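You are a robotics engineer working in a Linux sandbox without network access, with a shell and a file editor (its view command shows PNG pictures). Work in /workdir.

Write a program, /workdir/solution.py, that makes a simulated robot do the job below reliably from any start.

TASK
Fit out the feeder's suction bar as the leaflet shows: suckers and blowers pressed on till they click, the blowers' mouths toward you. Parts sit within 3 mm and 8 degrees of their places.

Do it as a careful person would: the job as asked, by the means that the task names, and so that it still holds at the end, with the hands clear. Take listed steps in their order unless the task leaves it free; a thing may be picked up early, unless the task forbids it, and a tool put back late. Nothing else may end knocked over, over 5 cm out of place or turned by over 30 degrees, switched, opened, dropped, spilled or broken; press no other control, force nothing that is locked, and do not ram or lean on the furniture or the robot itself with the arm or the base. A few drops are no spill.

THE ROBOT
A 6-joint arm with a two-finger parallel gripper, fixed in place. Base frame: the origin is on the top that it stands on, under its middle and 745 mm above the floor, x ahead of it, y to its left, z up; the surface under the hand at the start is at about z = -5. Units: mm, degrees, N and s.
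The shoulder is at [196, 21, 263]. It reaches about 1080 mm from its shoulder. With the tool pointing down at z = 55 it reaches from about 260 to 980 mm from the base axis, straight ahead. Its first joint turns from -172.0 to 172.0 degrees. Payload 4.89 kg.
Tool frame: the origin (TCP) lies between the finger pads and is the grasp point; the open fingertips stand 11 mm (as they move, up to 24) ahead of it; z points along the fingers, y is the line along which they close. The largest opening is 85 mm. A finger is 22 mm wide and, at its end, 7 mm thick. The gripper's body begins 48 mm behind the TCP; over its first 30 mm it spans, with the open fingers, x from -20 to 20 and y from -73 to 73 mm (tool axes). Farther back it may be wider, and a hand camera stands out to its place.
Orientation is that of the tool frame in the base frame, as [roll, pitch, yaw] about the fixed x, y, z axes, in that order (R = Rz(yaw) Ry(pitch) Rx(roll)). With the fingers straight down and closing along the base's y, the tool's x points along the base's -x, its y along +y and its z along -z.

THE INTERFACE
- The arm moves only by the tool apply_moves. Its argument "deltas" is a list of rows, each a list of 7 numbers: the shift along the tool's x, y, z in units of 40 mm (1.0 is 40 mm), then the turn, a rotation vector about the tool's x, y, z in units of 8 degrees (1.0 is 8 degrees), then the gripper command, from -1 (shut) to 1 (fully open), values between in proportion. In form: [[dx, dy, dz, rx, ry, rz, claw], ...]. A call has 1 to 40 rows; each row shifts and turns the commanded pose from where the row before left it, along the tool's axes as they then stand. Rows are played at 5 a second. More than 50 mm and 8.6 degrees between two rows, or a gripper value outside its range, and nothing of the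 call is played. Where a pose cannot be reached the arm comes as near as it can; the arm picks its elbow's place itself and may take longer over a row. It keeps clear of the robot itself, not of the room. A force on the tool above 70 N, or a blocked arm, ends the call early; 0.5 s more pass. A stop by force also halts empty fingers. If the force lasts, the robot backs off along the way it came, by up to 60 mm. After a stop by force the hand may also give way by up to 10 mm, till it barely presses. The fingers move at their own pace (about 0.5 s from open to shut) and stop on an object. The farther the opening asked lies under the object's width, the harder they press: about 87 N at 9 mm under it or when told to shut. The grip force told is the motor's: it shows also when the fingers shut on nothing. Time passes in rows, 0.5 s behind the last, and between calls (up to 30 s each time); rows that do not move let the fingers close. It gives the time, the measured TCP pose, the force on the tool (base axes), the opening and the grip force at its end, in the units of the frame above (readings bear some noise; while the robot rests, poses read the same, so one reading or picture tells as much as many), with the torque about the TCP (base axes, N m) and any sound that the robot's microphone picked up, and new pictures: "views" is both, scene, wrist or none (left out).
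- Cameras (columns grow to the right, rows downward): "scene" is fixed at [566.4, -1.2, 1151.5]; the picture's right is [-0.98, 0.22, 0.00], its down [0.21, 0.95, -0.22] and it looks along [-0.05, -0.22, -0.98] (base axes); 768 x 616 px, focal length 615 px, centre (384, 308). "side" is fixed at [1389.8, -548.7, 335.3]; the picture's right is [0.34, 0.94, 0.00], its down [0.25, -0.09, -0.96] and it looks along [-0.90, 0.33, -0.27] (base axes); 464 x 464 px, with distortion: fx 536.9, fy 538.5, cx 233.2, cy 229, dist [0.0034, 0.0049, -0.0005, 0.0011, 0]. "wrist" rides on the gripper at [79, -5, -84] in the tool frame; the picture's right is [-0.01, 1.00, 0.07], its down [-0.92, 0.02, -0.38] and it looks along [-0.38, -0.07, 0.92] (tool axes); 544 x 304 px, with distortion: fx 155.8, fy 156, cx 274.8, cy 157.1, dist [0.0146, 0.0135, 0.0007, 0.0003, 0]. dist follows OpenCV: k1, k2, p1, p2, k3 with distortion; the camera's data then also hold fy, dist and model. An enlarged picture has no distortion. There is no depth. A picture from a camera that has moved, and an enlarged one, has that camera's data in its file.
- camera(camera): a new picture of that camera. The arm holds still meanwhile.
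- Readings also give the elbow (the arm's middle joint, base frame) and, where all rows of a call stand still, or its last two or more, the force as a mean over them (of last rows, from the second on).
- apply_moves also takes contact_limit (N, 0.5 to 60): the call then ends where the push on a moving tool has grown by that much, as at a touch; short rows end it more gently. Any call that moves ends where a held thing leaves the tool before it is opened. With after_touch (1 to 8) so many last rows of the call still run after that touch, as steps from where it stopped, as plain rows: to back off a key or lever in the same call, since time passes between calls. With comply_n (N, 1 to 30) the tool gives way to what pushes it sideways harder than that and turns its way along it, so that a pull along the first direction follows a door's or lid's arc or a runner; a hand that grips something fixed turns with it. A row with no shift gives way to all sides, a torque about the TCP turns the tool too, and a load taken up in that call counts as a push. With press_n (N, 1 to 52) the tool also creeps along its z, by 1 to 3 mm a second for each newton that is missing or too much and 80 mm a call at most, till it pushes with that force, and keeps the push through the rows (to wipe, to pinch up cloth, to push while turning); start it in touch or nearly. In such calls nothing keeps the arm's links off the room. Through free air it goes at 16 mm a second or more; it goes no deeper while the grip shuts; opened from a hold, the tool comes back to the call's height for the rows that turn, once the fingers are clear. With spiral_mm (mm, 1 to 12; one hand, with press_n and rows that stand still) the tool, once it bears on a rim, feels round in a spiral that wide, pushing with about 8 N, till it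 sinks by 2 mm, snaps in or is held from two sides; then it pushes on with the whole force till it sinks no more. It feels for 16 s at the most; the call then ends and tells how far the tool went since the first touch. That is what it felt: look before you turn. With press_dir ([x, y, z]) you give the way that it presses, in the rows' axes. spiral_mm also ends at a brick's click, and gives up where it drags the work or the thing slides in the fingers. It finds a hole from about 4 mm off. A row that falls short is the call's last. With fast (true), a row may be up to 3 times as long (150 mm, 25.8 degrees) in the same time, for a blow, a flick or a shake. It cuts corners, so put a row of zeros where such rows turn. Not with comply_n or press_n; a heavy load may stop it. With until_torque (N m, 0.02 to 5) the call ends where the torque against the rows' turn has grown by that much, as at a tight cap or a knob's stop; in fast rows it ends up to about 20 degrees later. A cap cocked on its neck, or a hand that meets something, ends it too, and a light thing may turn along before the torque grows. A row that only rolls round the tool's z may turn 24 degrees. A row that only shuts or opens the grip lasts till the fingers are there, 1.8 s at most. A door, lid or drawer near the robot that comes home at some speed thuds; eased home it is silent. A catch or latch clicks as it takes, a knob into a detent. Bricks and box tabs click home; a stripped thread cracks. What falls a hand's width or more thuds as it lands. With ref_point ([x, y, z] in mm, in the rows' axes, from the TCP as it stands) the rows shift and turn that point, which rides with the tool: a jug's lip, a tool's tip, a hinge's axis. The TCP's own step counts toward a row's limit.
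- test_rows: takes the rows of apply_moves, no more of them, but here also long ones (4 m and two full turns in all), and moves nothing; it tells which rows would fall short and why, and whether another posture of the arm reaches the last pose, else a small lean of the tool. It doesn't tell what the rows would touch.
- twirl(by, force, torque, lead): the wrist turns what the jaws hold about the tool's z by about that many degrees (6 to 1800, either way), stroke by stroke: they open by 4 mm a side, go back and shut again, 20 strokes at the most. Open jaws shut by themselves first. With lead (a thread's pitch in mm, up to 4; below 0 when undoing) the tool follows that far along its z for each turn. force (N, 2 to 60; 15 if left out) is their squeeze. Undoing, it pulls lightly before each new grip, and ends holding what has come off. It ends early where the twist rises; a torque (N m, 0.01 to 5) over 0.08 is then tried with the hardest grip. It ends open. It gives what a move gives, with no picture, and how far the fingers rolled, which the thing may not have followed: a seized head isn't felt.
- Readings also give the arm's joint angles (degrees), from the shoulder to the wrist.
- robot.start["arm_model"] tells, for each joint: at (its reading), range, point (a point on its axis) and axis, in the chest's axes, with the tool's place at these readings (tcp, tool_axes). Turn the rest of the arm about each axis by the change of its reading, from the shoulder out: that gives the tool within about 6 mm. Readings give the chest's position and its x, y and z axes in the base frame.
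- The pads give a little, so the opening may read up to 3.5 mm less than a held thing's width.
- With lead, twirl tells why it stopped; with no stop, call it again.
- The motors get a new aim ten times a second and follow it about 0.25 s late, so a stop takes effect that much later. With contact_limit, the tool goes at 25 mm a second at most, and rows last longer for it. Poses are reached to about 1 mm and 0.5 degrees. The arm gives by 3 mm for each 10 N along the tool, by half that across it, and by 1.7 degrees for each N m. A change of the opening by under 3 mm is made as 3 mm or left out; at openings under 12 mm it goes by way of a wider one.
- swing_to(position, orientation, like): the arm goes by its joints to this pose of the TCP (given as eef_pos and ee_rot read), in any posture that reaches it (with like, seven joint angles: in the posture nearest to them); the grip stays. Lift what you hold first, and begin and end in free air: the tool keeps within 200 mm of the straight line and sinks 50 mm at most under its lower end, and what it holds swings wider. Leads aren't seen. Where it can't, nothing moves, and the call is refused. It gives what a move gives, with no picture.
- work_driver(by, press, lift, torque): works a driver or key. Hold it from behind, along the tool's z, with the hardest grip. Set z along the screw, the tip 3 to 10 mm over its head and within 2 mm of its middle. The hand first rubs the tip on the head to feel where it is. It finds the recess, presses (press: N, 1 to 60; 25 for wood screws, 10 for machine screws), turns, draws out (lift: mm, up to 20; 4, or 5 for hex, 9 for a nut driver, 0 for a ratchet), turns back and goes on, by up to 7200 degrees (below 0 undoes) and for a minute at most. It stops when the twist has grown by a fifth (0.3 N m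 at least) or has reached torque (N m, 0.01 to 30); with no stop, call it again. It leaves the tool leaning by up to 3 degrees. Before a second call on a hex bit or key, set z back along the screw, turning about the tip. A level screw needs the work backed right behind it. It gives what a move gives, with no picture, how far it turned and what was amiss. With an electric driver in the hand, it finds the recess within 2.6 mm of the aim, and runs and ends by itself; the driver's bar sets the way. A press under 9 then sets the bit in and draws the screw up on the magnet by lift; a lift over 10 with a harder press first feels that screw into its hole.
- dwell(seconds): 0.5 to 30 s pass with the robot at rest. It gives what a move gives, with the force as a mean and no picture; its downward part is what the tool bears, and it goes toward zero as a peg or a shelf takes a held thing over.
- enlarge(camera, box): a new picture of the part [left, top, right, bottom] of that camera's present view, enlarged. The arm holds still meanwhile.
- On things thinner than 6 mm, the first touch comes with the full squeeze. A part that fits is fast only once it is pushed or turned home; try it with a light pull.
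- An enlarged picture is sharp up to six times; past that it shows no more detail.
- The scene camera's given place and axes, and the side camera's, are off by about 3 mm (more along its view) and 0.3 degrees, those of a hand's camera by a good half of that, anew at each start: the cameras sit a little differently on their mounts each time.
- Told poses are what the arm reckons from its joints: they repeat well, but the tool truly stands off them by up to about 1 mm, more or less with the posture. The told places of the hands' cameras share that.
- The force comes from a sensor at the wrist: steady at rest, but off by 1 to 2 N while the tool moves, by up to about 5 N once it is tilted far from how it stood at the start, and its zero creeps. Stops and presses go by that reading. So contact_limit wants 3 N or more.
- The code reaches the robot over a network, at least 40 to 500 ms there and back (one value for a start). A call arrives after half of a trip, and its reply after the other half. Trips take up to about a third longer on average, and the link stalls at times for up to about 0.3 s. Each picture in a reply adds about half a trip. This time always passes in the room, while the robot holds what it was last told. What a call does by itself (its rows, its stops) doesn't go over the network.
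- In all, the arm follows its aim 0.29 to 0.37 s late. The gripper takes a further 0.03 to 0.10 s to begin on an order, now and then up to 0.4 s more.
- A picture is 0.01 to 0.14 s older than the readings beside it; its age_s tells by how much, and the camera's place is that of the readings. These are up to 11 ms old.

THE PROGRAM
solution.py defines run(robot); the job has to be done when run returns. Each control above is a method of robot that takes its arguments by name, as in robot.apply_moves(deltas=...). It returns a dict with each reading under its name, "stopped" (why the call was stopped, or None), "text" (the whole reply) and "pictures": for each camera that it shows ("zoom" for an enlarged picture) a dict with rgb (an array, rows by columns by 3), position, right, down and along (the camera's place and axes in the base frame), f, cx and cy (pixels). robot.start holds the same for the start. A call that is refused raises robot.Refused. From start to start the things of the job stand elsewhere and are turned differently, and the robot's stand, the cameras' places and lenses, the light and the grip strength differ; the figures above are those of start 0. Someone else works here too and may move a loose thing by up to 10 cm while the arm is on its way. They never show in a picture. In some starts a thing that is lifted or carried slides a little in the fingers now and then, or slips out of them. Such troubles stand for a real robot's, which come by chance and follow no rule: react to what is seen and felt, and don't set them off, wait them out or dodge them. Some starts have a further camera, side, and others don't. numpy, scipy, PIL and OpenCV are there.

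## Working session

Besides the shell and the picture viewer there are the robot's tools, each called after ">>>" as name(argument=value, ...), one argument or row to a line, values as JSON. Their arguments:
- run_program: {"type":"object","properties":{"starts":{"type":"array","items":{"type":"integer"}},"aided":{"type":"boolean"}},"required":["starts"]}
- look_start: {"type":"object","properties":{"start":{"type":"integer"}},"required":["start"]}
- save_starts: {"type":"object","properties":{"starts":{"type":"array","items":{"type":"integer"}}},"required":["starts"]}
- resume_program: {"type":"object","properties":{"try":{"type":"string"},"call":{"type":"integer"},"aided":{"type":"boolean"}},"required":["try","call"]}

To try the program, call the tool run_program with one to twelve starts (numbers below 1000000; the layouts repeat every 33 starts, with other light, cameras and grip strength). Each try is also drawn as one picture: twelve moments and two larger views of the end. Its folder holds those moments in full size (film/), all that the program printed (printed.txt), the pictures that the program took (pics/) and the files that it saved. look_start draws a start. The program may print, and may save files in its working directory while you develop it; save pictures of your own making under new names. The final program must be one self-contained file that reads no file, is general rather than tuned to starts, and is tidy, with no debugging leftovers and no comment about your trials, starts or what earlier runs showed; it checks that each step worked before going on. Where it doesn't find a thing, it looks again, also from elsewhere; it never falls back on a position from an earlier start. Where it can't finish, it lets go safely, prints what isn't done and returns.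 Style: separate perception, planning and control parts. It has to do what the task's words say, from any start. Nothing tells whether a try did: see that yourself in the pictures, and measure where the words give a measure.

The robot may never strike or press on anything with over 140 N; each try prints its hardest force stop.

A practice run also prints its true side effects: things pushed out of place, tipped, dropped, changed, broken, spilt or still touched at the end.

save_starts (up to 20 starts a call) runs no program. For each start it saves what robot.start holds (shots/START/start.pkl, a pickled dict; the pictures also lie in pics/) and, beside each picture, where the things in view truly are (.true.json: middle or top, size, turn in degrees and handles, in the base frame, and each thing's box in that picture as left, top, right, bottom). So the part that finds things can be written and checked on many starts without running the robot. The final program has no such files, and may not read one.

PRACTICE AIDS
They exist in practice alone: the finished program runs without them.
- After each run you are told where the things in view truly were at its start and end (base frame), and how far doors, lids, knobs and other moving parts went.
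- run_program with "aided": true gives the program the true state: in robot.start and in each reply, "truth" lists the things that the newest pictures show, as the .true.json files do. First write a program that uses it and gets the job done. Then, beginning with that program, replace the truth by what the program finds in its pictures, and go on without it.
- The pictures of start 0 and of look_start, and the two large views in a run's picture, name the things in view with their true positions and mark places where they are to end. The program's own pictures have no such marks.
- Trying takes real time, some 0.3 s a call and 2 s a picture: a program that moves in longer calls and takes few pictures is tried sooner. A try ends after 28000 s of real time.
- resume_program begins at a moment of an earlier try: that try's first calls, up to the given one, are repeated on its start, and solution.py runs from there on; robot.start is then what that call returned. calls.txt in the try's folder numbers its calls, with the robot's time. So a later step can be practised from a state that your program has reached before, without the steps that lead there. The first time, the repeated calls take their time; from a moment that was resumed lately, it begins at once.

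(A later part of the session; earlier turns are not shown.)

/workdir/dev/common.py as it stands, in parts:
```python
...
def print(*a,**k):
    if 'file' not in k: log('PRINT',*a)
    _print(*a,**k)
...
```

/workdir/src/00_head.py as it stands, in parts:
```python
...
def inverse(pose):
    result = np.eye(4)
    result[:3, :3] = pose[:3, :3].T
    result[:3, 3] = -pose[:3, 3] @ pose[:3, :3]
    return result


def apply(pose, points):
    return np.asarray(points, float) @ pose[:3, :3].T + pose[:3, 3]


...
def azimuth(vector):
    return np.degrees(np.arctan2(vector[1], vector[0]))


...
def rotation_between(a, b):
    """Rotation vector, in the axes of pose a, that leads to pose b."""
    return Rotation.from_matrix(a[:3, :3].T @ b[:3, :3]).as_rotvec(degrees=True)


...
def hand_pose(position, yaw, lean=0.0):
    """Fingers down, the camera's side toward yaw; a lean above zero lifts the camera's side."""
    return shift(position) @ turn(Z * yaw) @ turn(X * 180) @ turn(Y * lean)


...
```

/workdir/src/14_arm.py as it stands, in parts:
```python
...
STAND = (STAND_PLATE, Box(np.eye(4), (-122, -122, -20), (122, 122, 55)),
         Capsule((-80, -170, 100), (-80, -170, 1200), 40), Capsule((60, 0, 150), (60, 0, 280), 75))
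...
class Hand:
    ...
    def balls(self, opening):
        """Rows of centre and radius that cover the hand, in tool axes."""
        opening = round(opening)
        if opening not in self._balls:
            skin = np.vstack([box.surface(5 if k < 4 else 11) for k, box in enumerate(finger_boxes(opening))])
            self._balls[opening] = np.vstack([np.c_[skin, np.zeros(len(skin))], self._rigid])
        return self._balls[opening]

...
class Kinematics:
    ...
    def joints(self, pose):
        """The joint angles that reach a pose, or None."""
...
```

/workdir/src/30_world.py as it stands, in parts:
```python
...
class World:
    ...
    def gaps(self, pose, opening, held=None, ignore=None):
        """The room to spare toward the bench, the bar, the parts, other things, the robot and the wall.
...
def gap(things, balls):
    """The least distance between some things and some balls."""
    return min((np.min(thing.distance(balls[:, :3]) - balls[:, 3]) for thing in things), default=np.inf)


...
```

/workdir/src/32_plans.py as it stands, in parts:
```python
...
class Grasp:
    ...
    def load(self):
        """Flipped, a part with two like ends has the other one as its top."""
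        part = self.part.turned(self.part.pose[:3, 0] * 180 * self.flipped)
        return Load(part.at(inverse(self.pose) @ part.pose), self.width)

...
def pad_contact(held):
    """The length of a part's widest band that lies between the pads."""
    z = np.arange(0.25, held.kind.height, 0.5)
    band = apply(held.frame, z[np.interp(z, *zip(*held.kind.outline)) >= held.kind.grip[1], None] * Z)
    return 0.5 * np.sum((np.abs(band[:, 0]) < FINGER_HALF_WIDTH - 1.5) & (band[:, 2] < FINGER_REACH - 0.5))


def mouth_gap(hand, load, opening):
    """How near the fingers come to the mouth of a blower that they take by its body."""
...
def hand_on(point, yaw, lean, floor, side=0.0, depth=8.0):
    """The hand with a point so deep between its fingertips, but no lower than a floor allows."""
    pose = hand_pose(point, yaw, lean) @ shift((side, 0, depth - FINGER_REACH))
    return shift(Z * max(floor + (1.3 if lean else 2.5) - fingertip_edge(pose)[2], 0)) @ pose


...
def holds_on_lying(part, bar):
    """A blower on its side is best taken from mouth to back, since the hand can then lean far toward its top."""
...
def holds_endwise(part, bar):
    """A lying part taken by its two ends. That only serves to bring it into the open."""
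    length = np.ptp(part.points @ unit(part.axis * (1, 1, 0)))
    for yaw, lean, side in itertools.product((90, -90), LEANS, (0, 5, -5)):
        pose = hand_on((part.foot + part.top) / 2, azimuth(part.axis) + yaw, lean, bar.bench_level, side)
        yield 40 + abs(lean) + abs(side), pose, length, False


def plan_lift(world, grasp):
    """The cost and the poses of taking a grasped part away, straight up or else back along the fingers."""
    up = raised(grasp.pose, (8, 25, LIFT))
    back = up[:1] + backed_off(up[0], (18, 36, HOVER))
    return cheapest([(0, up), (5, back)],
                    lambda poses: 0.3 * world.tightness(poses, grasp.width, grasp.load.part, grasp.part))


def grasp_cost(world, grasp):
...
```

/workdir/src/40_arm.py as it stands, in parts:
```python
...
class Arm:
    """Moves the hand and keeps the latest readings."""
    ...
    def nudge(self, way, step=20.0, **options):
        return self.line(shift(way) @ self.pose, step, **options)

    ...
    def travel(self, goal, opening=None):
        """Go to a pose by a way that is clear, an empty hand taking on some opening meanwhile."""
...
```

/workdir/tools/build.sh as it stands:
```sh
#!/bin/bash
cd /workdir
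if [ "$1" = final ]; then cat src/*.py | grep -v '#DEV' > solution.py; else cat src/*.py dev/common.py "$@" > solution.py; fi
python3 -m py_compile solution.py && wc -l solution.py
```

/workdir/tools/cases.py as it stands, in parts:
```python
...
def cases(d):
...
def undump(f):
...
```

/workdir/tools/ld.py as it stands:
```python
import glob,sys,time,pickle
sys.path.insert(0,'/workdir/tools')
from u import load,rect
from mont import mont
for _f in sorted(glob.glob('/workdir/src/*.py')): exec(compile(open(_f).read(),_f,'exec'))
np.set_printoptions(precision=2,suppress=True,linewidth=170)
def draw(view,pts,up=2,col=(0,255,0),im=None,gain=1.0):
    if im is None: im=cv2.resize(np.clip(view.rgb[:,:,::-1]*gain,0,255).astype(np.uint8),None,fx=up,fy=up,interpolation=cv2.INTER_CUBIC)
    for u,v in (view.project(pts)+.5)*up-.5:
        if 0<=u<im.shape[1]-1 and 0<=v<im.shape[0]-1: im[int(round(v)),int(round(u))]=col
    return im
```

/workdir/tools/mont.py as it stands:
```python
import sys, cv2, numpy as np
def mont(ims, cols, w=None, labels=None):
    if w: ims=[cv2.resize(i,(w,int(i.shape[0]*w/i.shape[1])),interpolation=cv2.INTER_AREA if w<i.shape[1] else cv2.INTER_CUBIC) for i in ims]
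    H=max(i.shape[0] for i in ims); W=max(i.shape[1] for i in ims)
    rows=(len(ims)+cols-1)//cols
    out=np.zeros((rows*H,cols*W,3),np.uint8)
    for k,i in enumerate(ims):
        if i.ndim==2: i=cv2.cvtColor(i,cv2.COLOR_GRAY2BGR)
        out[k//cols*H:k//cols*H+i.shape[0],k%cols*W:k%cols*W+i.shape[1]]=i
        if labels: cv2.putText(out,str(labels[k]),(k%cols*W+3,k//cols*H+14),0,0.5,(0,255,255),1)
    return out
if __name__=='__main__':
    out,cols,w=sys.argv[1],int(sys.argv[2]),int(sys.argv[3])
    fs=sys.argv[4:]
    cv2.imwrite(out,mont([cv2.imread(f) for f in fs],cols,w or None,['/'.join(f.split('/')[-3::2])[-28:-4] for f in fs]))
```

```bash
cd /workdir; cat src/26_parts.py; export OMP_NUM_THREADS=1; cat > /tmp/t7.py <<'E'
exec(open('tools/ld.py').read()); exec(open('tools/cases.py').read())
w,D=undump('runs/031_start13/dump1.pkl')
p=min(w.loose,key=lambda p:np.linalg.norm(p.middle-(-118,-407,0)))
print(p.middle,p.tilt,w.kinematics.root,w.kinematics.shoulder_side,w.kinematics.fore_side,w.kinematics.wrist_side)
for lean in (0,20,-20,40,-37,58):
  for yaw in (0,180):
    pose=hand_on(p.grip_point,azimuth(p.axis)+yaw,lean,w.bar.bench_level)
    j=w.kinematics.joints(pose)
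    if j is None: print(lean,yaw,None); continue
    links=w.kinematics.links(j)
    upper, fore, elbow, *wrist = (link.balls() for link in links[1:])
    print(lean,yaw,j,'upper %.0f fore %.0f'%(gap(STAND[2:3],upper[6:]),gap(STAND[2:3],fore)),'upper all %.0f shoulder %.0f'%(gap(STAND[2:3],upper),gap(STAND[2:3],links[0].balls())),'wrist',gap(STAND,np.vstack(wrist)))
E
python3 /tmp/t7.py
```

```text
# By how much a part has more of its colour than the ground round it: too little, and enough.
COLOUR_CONTRASTS = {"steel": (0.11, 0.18), "brass": (0.07, 0.14), "black": (0.1, 0.5),
                    "blue": (0.35, 0.7), "red": (0.3, 0.6)}


def ramp(values, low, high):
    return np.clip((values - low) / (high - low), 0, 1)


def colour_evidence(view, bench_colour):
    """For each part colour, how much each pixel looks like it, judged against the bench's colour."""
    rgb = cv2.GaussianBlur(view.rgb.astype(np.float32), (0, 0), 0.6)
    red, green, blue = np.moveaxis(np.log((rgb + 8) / np.float32(bench_colour + 8)), 2, 0)
    evidence = {"red": ramp(red - green, 0.6, 1.0), "blue": ramp(blue - red, 0.4, 0.8)}
    glaring_yellow = ramp(rgb[..., :2].min(2), 235, 248) * ramp(rgb[..., 1] - rgb[..., 2], 35, 60)
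    evidence["brass"] = (np.maximum(ramp(green - blue, 0.1, 0.45) * ramp(red - blue, 0.35, 0.7), glaring_yellow)
                         * (1 - cv2.dilate(evidence["red"], disc(3))))
    neutral = 1 - cv2.dilate(np.max(list(evidence.values()), 0), disc(2))
    evidence["black"] = neutral * ramp(-(red + green + blue) / 3, 0.35, 0.65)
    evidence["steel"] = neutral * ramp(view.slope, 0.03, 0.15)
    return evidence


class Overview:
    """A whole picture laid flat on the bench, in which spots of the parts' colours are sought."""
    CELL, REACH = 2.0, 760.0

    def __init__(self, view, bar):
        self.view, self.bar = view, bar
        run = np.arange(-self.REACH, self.REACH, self.CELL)
        self.spots = np.dstack([*np.meshgrid(run, run), np.zeros((len(run), len(run)))])
        self.spots += (*bar.centre[:2], bar.bench_level + 14)
        self.pixels = view.project(self.spots)
        weight = np.float32(bare_bench(view, bar))
        local_colour = ((cv2.blur(view.rgb * weight[..., None], (61, 61)) + 0.01 * view.bench_colour)
                        / (cv2.blur(weight, (61, 61))[..., None] + 0.01))
        self.evidence = colour_evidence(view, local_colour)
        in_picture = np.all((self.pixels > 0) & (self.pixels < view.size - 1), -1)
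        self.on_bench = in_picture & (cv2.blur(sample(weight, self.pixels), (45, 45)) > 0.1)

    def sightings(self, kind, known, most=4):
        """Places that may hold a part of this kind besides the known ones, the likeliest first."""
        shapes = [box.corners(2) for box in self.bar.boxes] + [part.points for part in known]
        unexplained = 1 - cv2.dilate(np.uint8(silhouette(self.view, shapes)), disc(2))
        evidence = sample(np.float32(self.evidence[kind.colour] * unexplained), self.pixels)
        radius = np.hypot(*np.mgrid[-25:26, -25:26]) * self.CELL
        middle, ring = radius < kind.spread, (radius > 1.4 * kind.spread + 8) & (radius < 1.4 * kind.spread + 18)
        response = cv2.filter2D(evidence, -1, middle / middle.sum() - 1.5 * ring / ring.sum()) * self.on_bench
        peaks = (response > 0.1) & (response == cv2.dilate(response, np.ones((21, 21))))
        spots = self.spots[peaks][np.argsort(-response[peaks])]
        return spots[self.view.shows(spots)][:most] if len(spots) else spots


def likeliest_spots(leads, most=4):
    """The distinct spots of some (merit, spot), those that came up most often and most clearly first."""
    groups = []
    for merit, spot in leads:
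        group = next((group for group in groups if np.linalg.norm(group[1] - spot) < 20), None)
        if group:
            group[0] += merit + 0.1
        else:
            groups.append([merit, spot])
    return [spot for _, spot in sorted(groups, key=lambda group: -group[0])[:most]]


def shown_contour(part, view, others):
    contour = part.contour_from(view.eye)
    return contour[view.shows(apply(part.frame, contour[:, :3]), others)]


def has_colour(view, part, others):
    """Whether the picture's colours fit a part. Metal mirrors its surroundings, so less is asked of it."""
    points = apply(part.frame, shown_contour(part, view, others)[:, :3])
    if len(points) < 12:
        return False
    pixels = view.project(points + 0.2 * (part.middle - points))
    shares = {colour: sample(image, pixels).mean() for colour, image in view.colours.items()}
    foreign = max(shares[colour] for colour in ("red", "blue", "brass") if colour != part.kind.colour)
    return foreign < 0.3 and shares[part.kind.colour] >= {"steel": 0, "brass": 0.03}.get(part.kind.colour, 0.2)


def isolation(view, part, others):
    """From 1 if a part's colour ends at its outline, with bench all round, to 0 if it is a piece of something else."""
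    covered = np.uint8(silhouette(view, [apply(part.frame, piece) for piece in convex_pieces(part.kind)]))
    outside, inside = (cv2.distanceTransform(mask, cv2.DIST_L2, 3) / view.pixels_per_mm(part.middle)
                       for mask in (1 - covered, covered))

    def shown(mask, level):
        pixels = np.argwhere(mask)[::5]
        return tuple(pixels[view.shows(view.on_level(pixels[:, ::-1], level), others)].T)

    ring, body = shown((outside > 2) & (outside < 5), part.points[:, 2].min()), shown(inside > 0.8, part.middle[2])
    if min(len(ring[0]), len(body[0])) < 10:
        return 0.0
    colour = view.colours[part.kind.colour]
    contrast = ramp(colour[body].mean() - colour[ring].mean(), *COLOUR_CONTRASTS[part.kind.colour])
    is_close = np.linalg.norm(view.eye - part.middle) < 290     # from close by, the bench's tint varies with the spot
    ground = likeness(view.tint[ring], np.median(view.tint[ring], 0)) if is_close else view.bench_likeness[ring]
    return ramp(ground.mean(), 0.55, 0.95) * contrast


def fit_part(view, part, others, slides, turns, distort=np.eye(4)):
    """Fit a part to a view. It may slide and turn about its middle by some vectors, whose lengths
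    tell how much is likely. Returns the part and the share of its contour that lies on edges."""
    freedom = np.array([[*way, 0, 0, 0] for way in slides] + [[0, 0, 0, *axis] for axis in turns], float)
    unscale = np.diag([1 / part.scale] * 3 + [1])

    def moved(values):
        step = values @ freedom
        return part.turned(step[3:]).moved(step[:3])

    def contour_in(frame, _):
        return shown_contour(part.at(np.linalg.solve(distort, frame) @ unscale), view, others)

    values, support = fit_contours([view], contour_in, lambda values, _: distort @ moved(values).frame,
                                   np.ones(len(freedom)), (2.5, 1.5, 1.0, 0.6))
    part = moved(values)
    share_shown = len(shown_contour(part, view, others)) / len(part.contour_from(view.eye))
    return part, support * min(share_shown / 0.6, 1)


def best_guesses(view, guesses, others, shifts, count, distort=np.eye(4)):
    """The guesses at a part that agree best with a view, each moved by the best of some shifts."""
    trials = []
    for guess in guesses:
        contour = shown_contour(guess, view, others)
        if len(contour) >= 30:
            offset, score = best_shift(view, distort @ guess.frame, contour, shifts, 0.9)
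            trials.append((score, guess.moved(offset)))
    return [guess for _, guess in sorted(trials, key=lambda trial: -trial[0])[:count]]


def best_fit(view, fits, others):
    """The best of some (part, merit). It has no merit unless the part's colour is there too."""
    part, merit = max(fits, key=lambda fit: fit[1], default=(None, 0.0))
    note_fit(view, part, merit, others)  #DEV
    return part, merit if merit > 0 and has_colour(view, part, others) else 0.0


def find_resting(view, kind, spot, bar, others):
    """The part of this kind that rests on the bench near a spot, in whichever way, and how sure that is."""
    foot, fits = np.array([*spot[:2], bar.bench_level]), []
    others = [other for other in others + bar.boxes if other.distance(spot) < 70]
    teetering = [resting_pose(kind, turn(Y * kind.lying_tilt / 2))] * kind.soft
    for rest in resting_poses(kind) + teetering:
        is_round = abs(rest[2, 2]) > 0.99 and not kind.has_mouth
        guesses = [Part.resting(kind, rest, foot, yaw, bar.scale) for yaw in range(0, 360, 360 if is_round else 12)]
        guesses = [guess.moved((foot - guess.middle) * (1, 1, 0)) for guess in guesses]
        for guess in best_guesses(view, guesses, others, lattice((X, 14, 1.5), (Y, 14, 1.5)), 3):
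            turns = (10 * Z,) + (6 * unit(np.cross(Z, guess.axis)),) * (kind.soft and not is_round)
            part, support = fit_part(view, guess, others, (3 * X, 3 * Y), turns)
            is_usual = abs(part.tilt - 90 * kind.has_mouth) < 1
            fits.append((part, support * isolation(view, part, others) * (1 if is_usual else 0.9)))
    return best_fit(view, fits, others)


def find_held(view, expected, hand, opening):
    """The part between the pads. It is where it is expected, unless it shows to have slid down or tipped."""
    closing = hand[:3, 1]
    aside = unit(np.cross(expected.middle - view.eye, closing))
    squash = min((opening + 0.5) / expected.width, 1.0) if expected.kind.soft else 1.0
    distort = hand @ np.diag([1, squash, 1, 1]) @ inverse(hand)
    spin = (6 * expected.axis,) * expected.kind.has_mouth
    kept = fit_part(view, expected, [], (0.4 * aside, closing), spin, distort)
    guesses = [expected.turned(closing * angle) for angle in range(-40, 41, 8)]
    guesses = best_guesses(view, guesses, [], lattice((Z, 12, 1)), 3, distort)
    slid = max((fit_part(view, guess, [], (5 * Z, closing), (10 * closing, *spin), distort)
                for guess in [kept[0]] + guesses), key=lambda fit: fit[1])
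    for _n, _f in (('kept', kept), ('slid', slid)): log('      held', _n, (_f[0].middle - expected.middle) @ hand[:3, :3], 'ang %.1f sup %.2f' % (angle_between(_f[0].axis, expected.axis), _f[1]), 'squash %.2f' % squash)  #DEV
    stayed = abs((kept[0].middle - expected.middle) @ aside) < 1.0 and kept[1] > 0.75 * slid[1]
    return best_fit(view, [kept] if stayed else [kept, slid], [])


def find_seated(view, kind, seat, bar, others):
    """The part of this kind that is on a seat, home or not."""
    home = Part(kind, bar.home(kind, seat), bar.scale)
    guesses = [home.turned(Z * angle) for angle in range(0, 360, 8 if kind.has_mouth else 360)]
    guesses = best_guesses(view, guesses, [], np.arange(0, kind.travel)[:, None] * Z, 2)
    turns = (X, Y) + (10 * Z,) * kind.has_mouth
    return best_fit(view, [fit_part(view, guess, others, (0.3 * X, 0.3 * Y, 4 * Z), turns) for guess in guesses], others)


[-113.41 -398.65    2.39] 90.0 [ 60.    0.  263.1] 138.06027 7.028039999999986 133.98465
0 0 [-130.37   28.27  134.28  162.55   90.    -70.41] upper 38 fore -84 upper all 38 shoulder 114 wrist 12.852846266210321
0 180 [-130.37   28.27  134.28  162.55   90.    109.59] upper 38 fore -84 upper all 38 shoulder 114 wrist 12.852846266210321
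20 0 [-120.14   31.44  124.51  145.68  107.26  -58.62] upper 76 fore -45 upper all 76 shoulder 114 wrist 78.54849583976778
20 180 [-142.89   29.52  141.72  173.81   70.16   97.52] upper -11 fore -44 upper all -11 shoulder 109 wrist -30.509254005453435
-20 0 [-142.89   29.52  141.72  173.81   70.16  -82.48] upper -11 fore -44 upper all -11 shoulder 109 wrist -30.50925400545345
-20 180 [-120.14   31.44  124.51  145.68  107.26  121.38] upper 76 fore -45 upper all 76 shoulder 114 wrist 78.54849583976784
40 0 [-112.86   38.29  113.19  124.63  120.84  -45.36] upper 103 fore -1 upper all 103 shoulder 114 wrist 156.56306430815363
40 180 [-155.48   35.99  145.63  177.     50.22   82.81] upper -56 fore 10 upper all -56 shoulder 92 wrist -47.0298625328328
-37 0 [-153.71   34.77  145.32  177.27   53.09  -94.68] upper -50 fore 5 upper all -50 shoulder 95 wrist -44.955738569369586
-37 180 [-113.77   37.07  114.97  128.05  119.06  132.5 ] upper 100 fore -8 upper all 100 shoulder 114 wrist 144.6432598585325
58 0 [-108.67   46.85  101.75  102.05  129.58  -31.1 ] upper 118 fore 47 upper all 118 shoulder 114 wrist 227.03847112150396
58 180 [-164.48   43.52  145.13  166.79   34.82   63.96] upper -85 fore 43 upper all -85 shoulder 74 wrist -59.359592524339206
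```

```bash
cd /workdir; ls runs/030_start13/ runs/030_start13/pics | head -70; python3 tools/mont.py /tmp/m.png 2 760 runs/030_start13/pics/010_scene.png runs/030_start13/pics/015_wrist.png start0/pics/000_side.png start0/pics/000_scene.png
```

```text
runs/030_start13/:
calls.txt
cases.pkl
film
film.png
fit001.jpg
fit002.jpg
fit003.jpg
fit004.jpg
fit005.jpg
fit006.jpg
fit007.jpg
fit008.jpg
fit009.jpg
fit010.jpg
fit011.jpg
fit012.jpg
fit013.jpg
fit014.jpg
fit015.jpg
fit016.jpg
fit017.jpg
fit018.jpg
fit019.jpg
fit020.jpg
fit021.jpg
fit022.jpg
fit023.jpg
fit024.jpg
fit025.jpg
fit026.jpg
fit027.jpg
fit028.jpg
fit029.jpg
fit030.jpg
fit031.jpg
fit032.jpg
fit033.jpg
fit034.jpg
fit035.jpg
fit036.jpg
fit037.jpg
fit038.jpg
fit039.jpg
fit040.jpg
fit041.jpg
fit042.jpg
fit043.jpg
fit044.jpg
fit045.jpg
fit046.jpg
fit047.jpg
fit048.jpg
fit049.jpg
fit050.jpg
fit051.jpg
fit052.jpg
fit053.jpg
fit054.jpg
fit055.jpg
fit056.jpg
fit057.jpg
fit058.jpg
fit059.jpg
fit060.jpg
fit061.jpg
fit062.jpg
fit063.jpg
fit064.jpg
fit065.jpg
```

View /tmp/m.png

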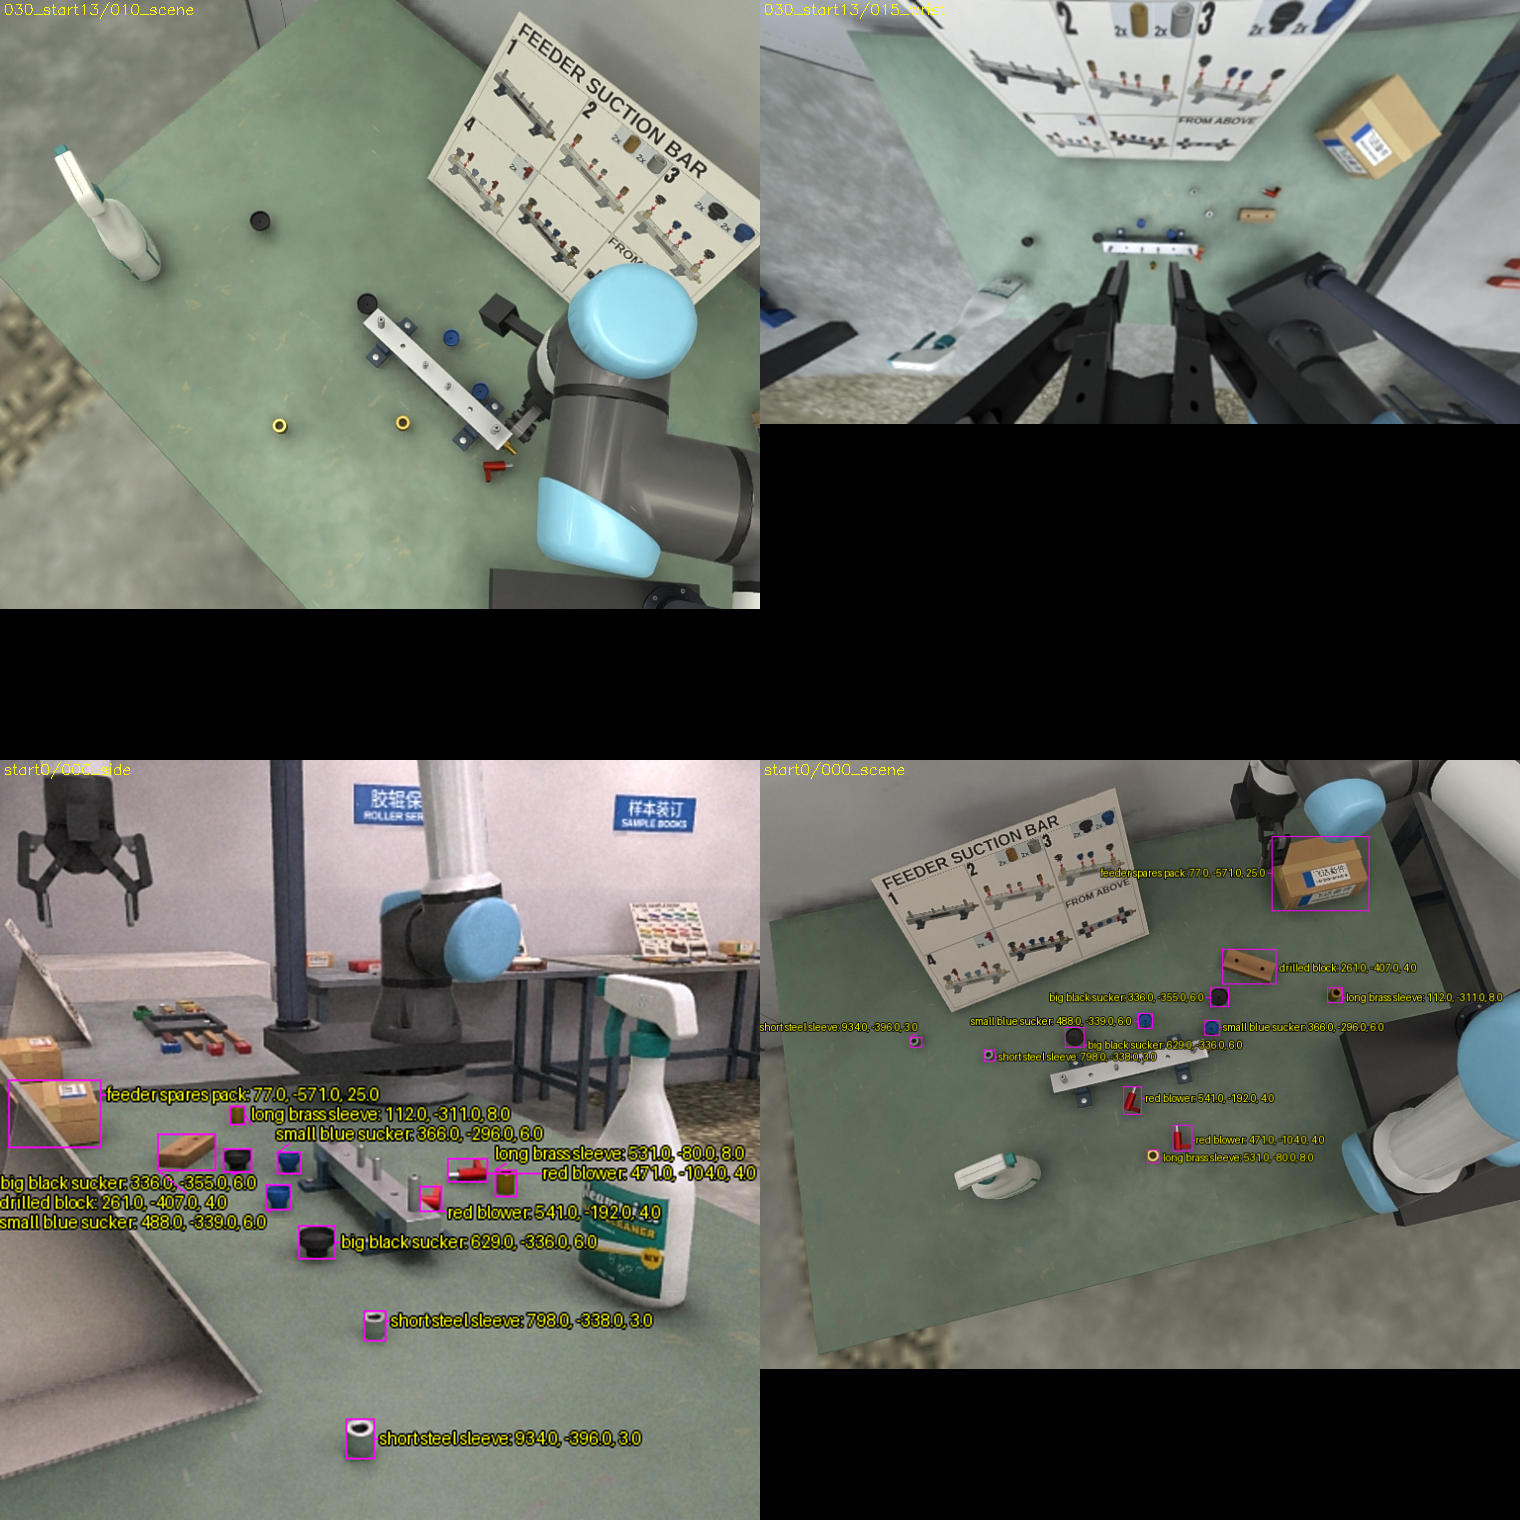

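```bash
cd /workdir; export OMP_NUM_THREADS=1; cat > /tmp/t7.py <<'E'
exec(open('tools/ld.py').read()); exec(open('tools/cases.py').read())
w,D=undump('runs/031_start13/dump1.pkl')
p=min(w.loose,key=lambda p:np.linalg.norm(p.middle-(-118,-407,0)))
print(p.middle,p.axis,p.pose[:3,0])
print(D['start']['arm_model']['range'])
for name,holds in (('lying',holds_on_lying(p,w.bar)),('end',holds_endwise(p,w.bar))):
  for cost,pose,width,fl in holds:
    g=Grasp(p,pose,width,width+5,fl)
    gp=w.gaps(pose,g.opening,ignore=p)
    if gp[4]<-15: continue
    print(name,'w %.0f'%width,'z',pose[:3,2],'x',pose[:3,0],gp,w.gaps(g.hover,g.opening,ignore=p)[3:],pad_contact(g.load.part),'%.1f'%mouth_gap(w.hand,g.load,g.opening),plan_lift(w,g)[0],grasp_cost(w,g))
E
python3 /tmp/t7.py
```

```text
[-113.41 -398.65    2.39] [-0.5   0.87  0.  ] [-0.86 -0.5   0.12]
[[-170.0, 170.0], [-95.0, 112.0], [0.0, 0.0], [2.0, 164.0], [-66.0, 273.0], [-170.0, 170.0], [-175.0, 175.0]]
lying w 31 z [-0.36  0.62 -0.69] x [-0.35  0.6   0.72] [  0.95  14.    14.   -14.9   -2.53  14.  ] [-36.17   0.44  14.  ] 10.0 inf inf inf
lying w 31 z [-0.39  0.68 -0.62] x [-0.31  0.53  0.79] [  0.9   14.    14.   -31.72  -0.31  14.  ] [-48.82   5.75  14.  ] 10.5 inf inf inf
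lying w 31 z [-0.42  0.73 -0.53] x [-0.27  0.46  0.85] [  0.84  14.    14.   -43.14  -3.12  14.  ] [-53.79   4.24  14.  ] 11.0 inf inf inf
lying w 15 z [-0.32  0.56 -0.77] x [-0.38  0.66  0.64] [ 0.5  14.   14.   -6.73 -8.57 14.  ] [-25.21  -7.18  14.  ] 10.5 2.2 inf inf
lying w 15 z [-0.36  0.62 -0.69] x [-0.35  0.6   0.72] [  0.5   14.    14.   -23.52   6.81  14.  ] [-40.37  10.36  14.  ] 10.0 2.4 inf inf
lying w 15 z [-0.39  0.68 -0.62] x [-0.31  0.53  0.79] [  0.5   14.    14.   -34.38   3.29  14.  ] [-45.92   9.36  14.  ] 10.5 2.7 inf inf
lying w 15 z [-0.42  0.73 -0.53] x [-0.27  0.46  0.85] [  0.5   14.    14.   -39.95   1.03  14.  ] [-57.13   8.24  14.  ] 11.0 3.5 inf inf
end w 45 z [ 0.68  0.39 -0.62] x [0.53 0.31 0.79] [  1.82  14.    14.   -63.85  -9.07  14.  ] [-51.27  -7.54  -1.56] 34.0 inf inf inf
end w 45 z [ 0.68  0.39 -0.62] x [0.53 0.31 0.79] [  1.82  14.    14.   -64.52 -10.33  14.  ] [-51.11  -8.98   1.34] 34.0 inf inf inf
end w 45 z [ 0.68  0.39 -0.62] x [0.53 0.31 0.79] [  1.82  14.    14.   -64.94  -7.81  14.  ] [-51.44  -6.09  -4.45] 34.0 inf inf inf
end w 45 z [ 0.73  0.42 -0.53] x [0.46 0.27 0.85] [  1.63  14.    14.   -65.52   2.08  14.  ] [-51.42  -1.39 -20.93] 34.0 inf inf inf
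end w 45 z [ 0.73  0.42 -0.53] x [0.46 0.27 0.85] [  1.63  14.    14.   -65.83   2.31  14.  ] [-53.42  -1.2  -18.44] 34.0 inf inf inf
end w 45 z [ 0.73  0.42 -0.53] x [0.46 0.27 0.85] [  1.63  14.    14.   -64.57   1.84  14.  ] [-49.69  -1.58 -23.42] 34.0 inf inf inf
```

```bash
cd /workdir; ls runs/030_start13/film; python3 - <<'E'
import json,glob
for f in sorted(glob.glob('shots/13/pics/*.true.json')):
    d=json.load(open(f)); print(f)
    for t in (d if isinstance(d,list) else d.get('things',[])): print('  ',t['name'],t.get('centre'),t.get('size'),t.get('yaw'))
E
f=$(ls runs/030_start13/film/* | tail -4); python3 tools/mont.py /tmp/m.png 2 700 $f
```

```text
00_0s.png
01_26s.png
02_105s.png
03_169s.png
04_260s.png
05_412s.png
06_602s.png
07_628s.png
08_659s.png
09_678s.png
10_722s.png
11_736s.png
shots/13/pics/000_scene.true.json
   long brass sleeve [281.0, -412.0, 7.0] [20.0, 20.0, 24.0] 76.0
   short steel sleeve [40.0, -532.0, 3.0] [17.0, 17.0, 15.0] 12.0
   long brass sleeve [466.0, -395.0, 7.0] [20.0, 20.0, 24.0] -102.0
   short steel sleeve [43.0, -452.0, 3.0] [17.0, 17.0, 15.0] -95.0
   big black sucker [538.0, -730.0, 6.0] [33.0, 33.0, 20.0] 91.0
   small blue sucker [164.0, -470.0, 6.0] [26.0, 26.0, 20.0] 30.0
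   red blower [132.0, -353.0, 4.0] [20.0, 30.0, 45.0] -83.0
   big black sucker [349.0, -599.0, 6.0] [33.0, 33.0, 20.0] -84.0
   small blue sucker [213.0, -552.0, 6.0] [26.0, 26.0, 20.0] 110.0
   red blower [-118.0, -407.0, 4.0] [20.0, 30.0, 45.0] 31.0
shots/13/pics/000_side.true.json
   long brass sleeve [281.0, -412.0, 7.0] [20.0, 20.0, 24.0] 76.0
   short steel sleeve [40.0, -532.0, 3.0] [17.0, 17.0, 15.0] 12.0
   long brass sleeve [466.0, -395.0, 7.0] [20.0, 20.0, 24.0] -102.0
   short steel sleeve [43.0, -452.0, 3.0] [17.0, 17.0, 15.0] -95.0
   big black sucker [538.0, -730.0, 6.0] [33.0, 33.0, 20.0] 91.0
   small blue sucker [164.0, -470.0, 6.0] [26.0, 26.0, 20.0] 30.0
   red blower [132.0, -353.0, 4.0] [20.0, 30.0, 45.0] -83.0
   big black sucker [349.0, -599.0, 6.0] [33.0, 33.0, 20.0] -84.0
   small blue sucker [213.0, -552.0, 6.0] [26.0, 26.0, 20.0] 110.0
   red blower [-118.0, -407.0, 4.0] [20.0, 30.0, 45.0] 31.0
shots/13/pics/000_wrist.true.json
   long brass sleeve [281.0, -412.0, 7.0] [20.0, 20.0, 24.0] 76.0
   short steel sleeve [40.0, -532.0, 3.0] [17.0, 17.0, 15.0] 12.0
   long brass sleeve [466.0, -395.0, 7.0] [20.0, 20.0, 24.0] -102.0
   short steel sleeve [43.0, -452.0, 3.0] [17.0, 17.0, 15.0] -95.0
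   big black sucker [538.0, -730.0, 6.0] [33.0, 33.0, 20.0] 91.0
   small blue sucker [164.0, -470.0, 6.0] [26.0, 26.0, 20.0] 30.0
   red blower [132.0, -353.0, 4.0] [20.0, 30.0, 45.0] -83.0
   big black sucker [349.0, -599.0, 6.0] [33.0, 33.0, 20.0] -84.0
   small blue sucker [213.0, -552.0, 6.0] [26.0, 26.0, 20.0] 110.0
   red blower [-118.0, -407.0, 4.0] [20.0, 30.0, 45.0] 31.0
```

View /tmp/m.png

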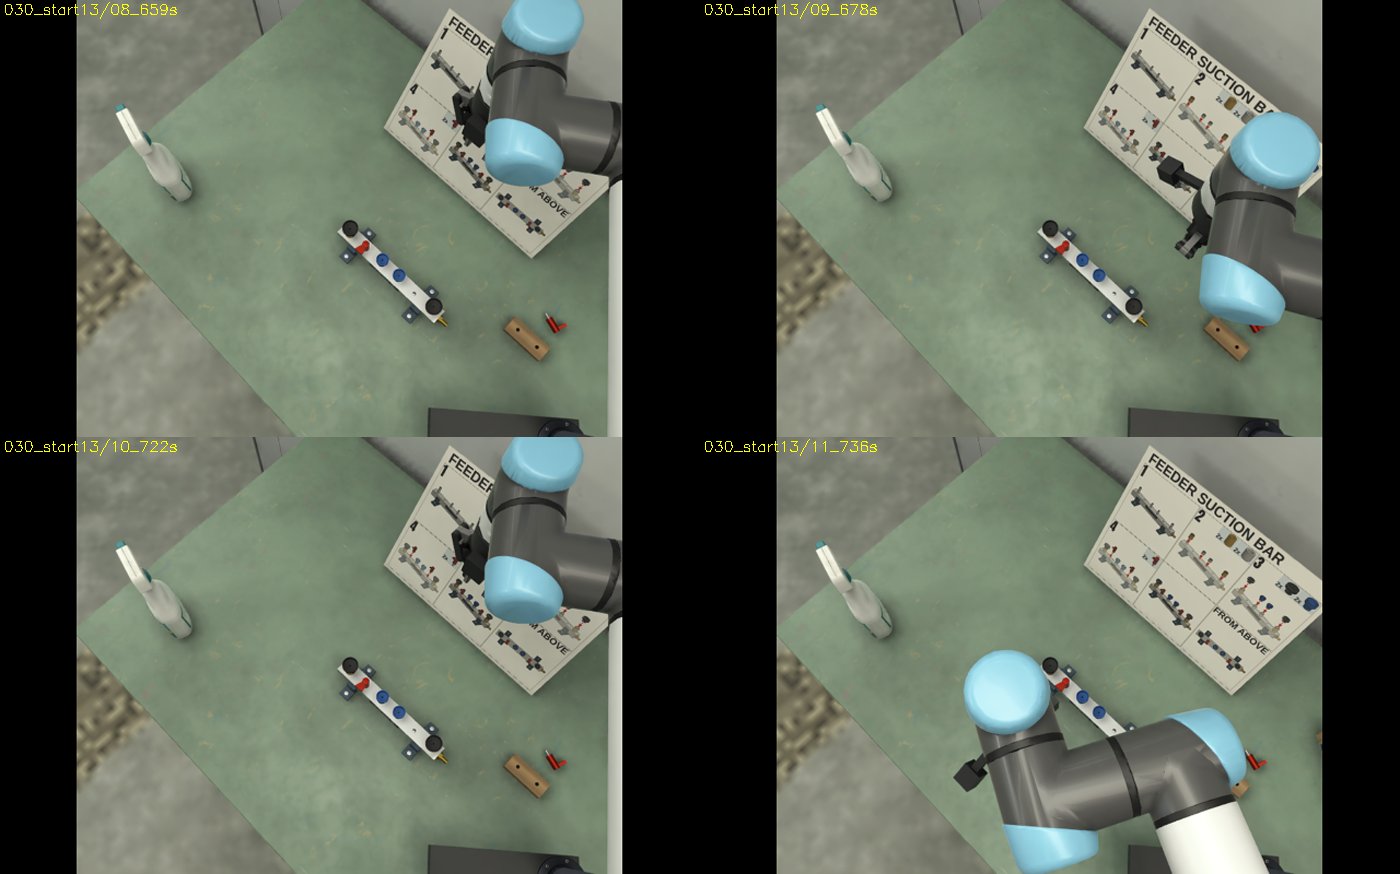

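```bash
cd /workdir; cat > dev/pole.py <<'E'
def run(robot):
    arm=Arm(robot); k=arm.world.kinematics
    def test(poses):
        rows=[np.r_[apply(inverse(a), b[:3, 3]) / 40, rotation_between(a, b) / 8,1].tolist() for a,b in zip([arm.pose]+poses,poses)]
        r=robot.test_rows(deltas=rows); return r['text']
    for xy in ((0,-400),(-30,-400),(-50,-400),(-70,-400),(-90,-400),(-113,-399),(-160,-380),(-220,-340)):
        g=hand_pose((*xy,20),120)
        poses=[hand_pose((100,-450,300),120),hand_pose((*xy,300),120),g]
        print(xy,k.joints(g),gap(STAND[2:3],k.links(k.joints(g))[2].balls()),test(poses))
    arm.nudge(Z*(450-arm.position[2]),30)
    print(arm.position,arm.joints)
    for lean in (50,75):
        pos=np.array([330,-380,450.])
        yaw=azimuth(np.array([-80,-170,0])-pos)
        g=hand_pose(pos,yaw,lean)
        print(k.joints(g),arm.world.gaps(g,85))
        try: arm.travel(g)
        except Setback as s: print(s)
        robot.camera(camera='wrist')
E
tools/build.sh dev/pole.py
```

```text
2333 solution.py
```

>>> run_program(
  starts=[13],
  aided=true,
)

```text
start 13: the program ran to its end; ended at 9 s after 13 calls; force stops 0; side effects: none; picture: runs/032_start13/film.png
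truly, at the start (base frame, mm): long brass sleeve middle [281.0, -412.0, 7.0], turned 76.0 degrees; short steel sleeve middle [40.0, -532.0, 3.0], turned 12.0 degrees; long brass sleeve middle [466.0, -395.0, 7.0], turned -102.0 degrees; short steel sleeve middle [43.0, -452.0, 3.0], turned -95.0 degrees; big black sucker middle [538.0, -730.0, 6.0], turned 91.0 degrees; small blue sucker middle [164.0, -470.0, 6.0], turned 30.0 degrees; red blower middle [132.0, -353.0, 4.0], turned -83.0 degrees; big black sucker middle [349.0, -599.0, 6.0], turned -84.0 degrees; small blue sucker middle [213.0, -552.0, 6.0], turned 110.0 degrees; red blower middle [-118.0, -407.0, 4.0], turned 31.0 degrees
truly, at the end (base frame, mm): long brass sleeve middle [281.0, -412.0, 7.0], turned 76.0 degrees; short steel sleeve middle [40.0, -532.0, 3.0], turned 12.0 degrees; long brass sleeve middle [466.0, -395.0, 7.0], turned -102.0 degrees; short steel sleeve middle [43.0, -452.0, 3.0], turned -95.0 degrees; big black sucker middle [538.0, -730.0, 6.0], turned 91.0 degrees; small blue sucker middle [164.0, -470.0, 6.0], turned 30.0 degrees; red blower middle [132.0, -353.0, 4.0], turned -83.0 degrees; big black sucker middle [349.0, -599.0, 6.0], turned -84.0 degrees; small blue sucker middle [213.0, -552.0, 6.0], turned 110.0 degrees; red blower middle [-118.0, -407.0, 4.0], turned 31.0 degrees
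(0, -400) [-117.9   26.6  139.9  166.5   90.   -57.9] -36.68207658894755 would fall short: row 2, 3 (row 2: the arm would meet the robot's body; short by 65.0 mm and 0.0 degrees; no clear posture reaches the last pose from here; it does with the tool turned by [4.0, 14.0, 0.0] degrees about the base axes)
(-30, -400) [-121.8   26.9  139.   165.9   90.   -61.8] -51.34233351734003 would fall short: row 2, 3 (row 2: the arm would meet the robot's body; short by 90.0 mm and 0.0 degrees; no clear posture reaches the last pose from here; it does with the tool turned by [8.0, 29.0, 0.0] degrees about the base axes)
(-50, -400) [-124.2   27.1  138.3  165.4   90.   -64.2] -60.72078037778244 would fall short: row 2, 3 (row 2: the arm would meet the robot's body; short by 106.0 mm and 0.0 degrees; no clear posture reaches the last pose from here; it does with the tool turned by [8.0, 29.0, 0.0] degrees about the base axes)
(-70, -400) [-126.6   27.4  137.4  164.8   90.   -66.6] -69.85807834364853 would fall short: row 2, 3 (row 2: the arm would meet the robot's body; short by 125.0 mm and 0.0 degrees; no clear posture reaches the last pose from here; it does with the tool turned by [8.0, 29.0, 0.0] degrees about the base axes)
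(-90, -400) [-128.8   27.8  136.3  164.1   90.   -68.8] -78.08361265850785 would fall short: row 2, 3 (row 2: the arm would meet the robot's body; short by 143.0 mm and 0.0 degrees; no clear posture reaches the last pose from here)
(-113, -399) [-131.4   28.3  135.1  163.3   90.   -71.4] -86.95980756491392 would fall short: row 2, 3 (row 2: the arm would meet the robot's body; short by 163.0 mm and 0.0 degrees; no clear posture reaches the last pose from here)
(-160, -380) [-137.8   28.5  134.4  162.9   90.   -77.8] -62.95353492312852 would fall short: row 2, 3 (row 2: the arm would meet the robot's body; short by 216.0 mm and 0.0 degrees; no clear posture reaches the last pose from here)
(-220, -340) [-147.2   28.6  134.2  162.7   90.   -87.2] -28.03445017216736 would fall short: row 2, 3 (row 2: the arm would meet the robot's body; short by 287.0 mm and 0.0 degrees; no clear posture reaches the last pose from here)
[ 490.5 -227.8  450. ] [-43.8  -3.3  92.6  89.4  90.  -43.8]
[-59.   22.2  64.9  41.8 113.9 -21.8] [14.  14.  14.  35.  16.5 14. ]
[-56.8  35.6  54.5  17.2 118.6  -8.4] [ 14.   14.   14.   35.  -14.1  14. ]
```

```bash
cd /workdir; python3 tools/mont.py /tmp/m.png 2 700 $(ls runs/032_start13/pics/*wrist.png | tail -2)
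```

```text
(no output)
```

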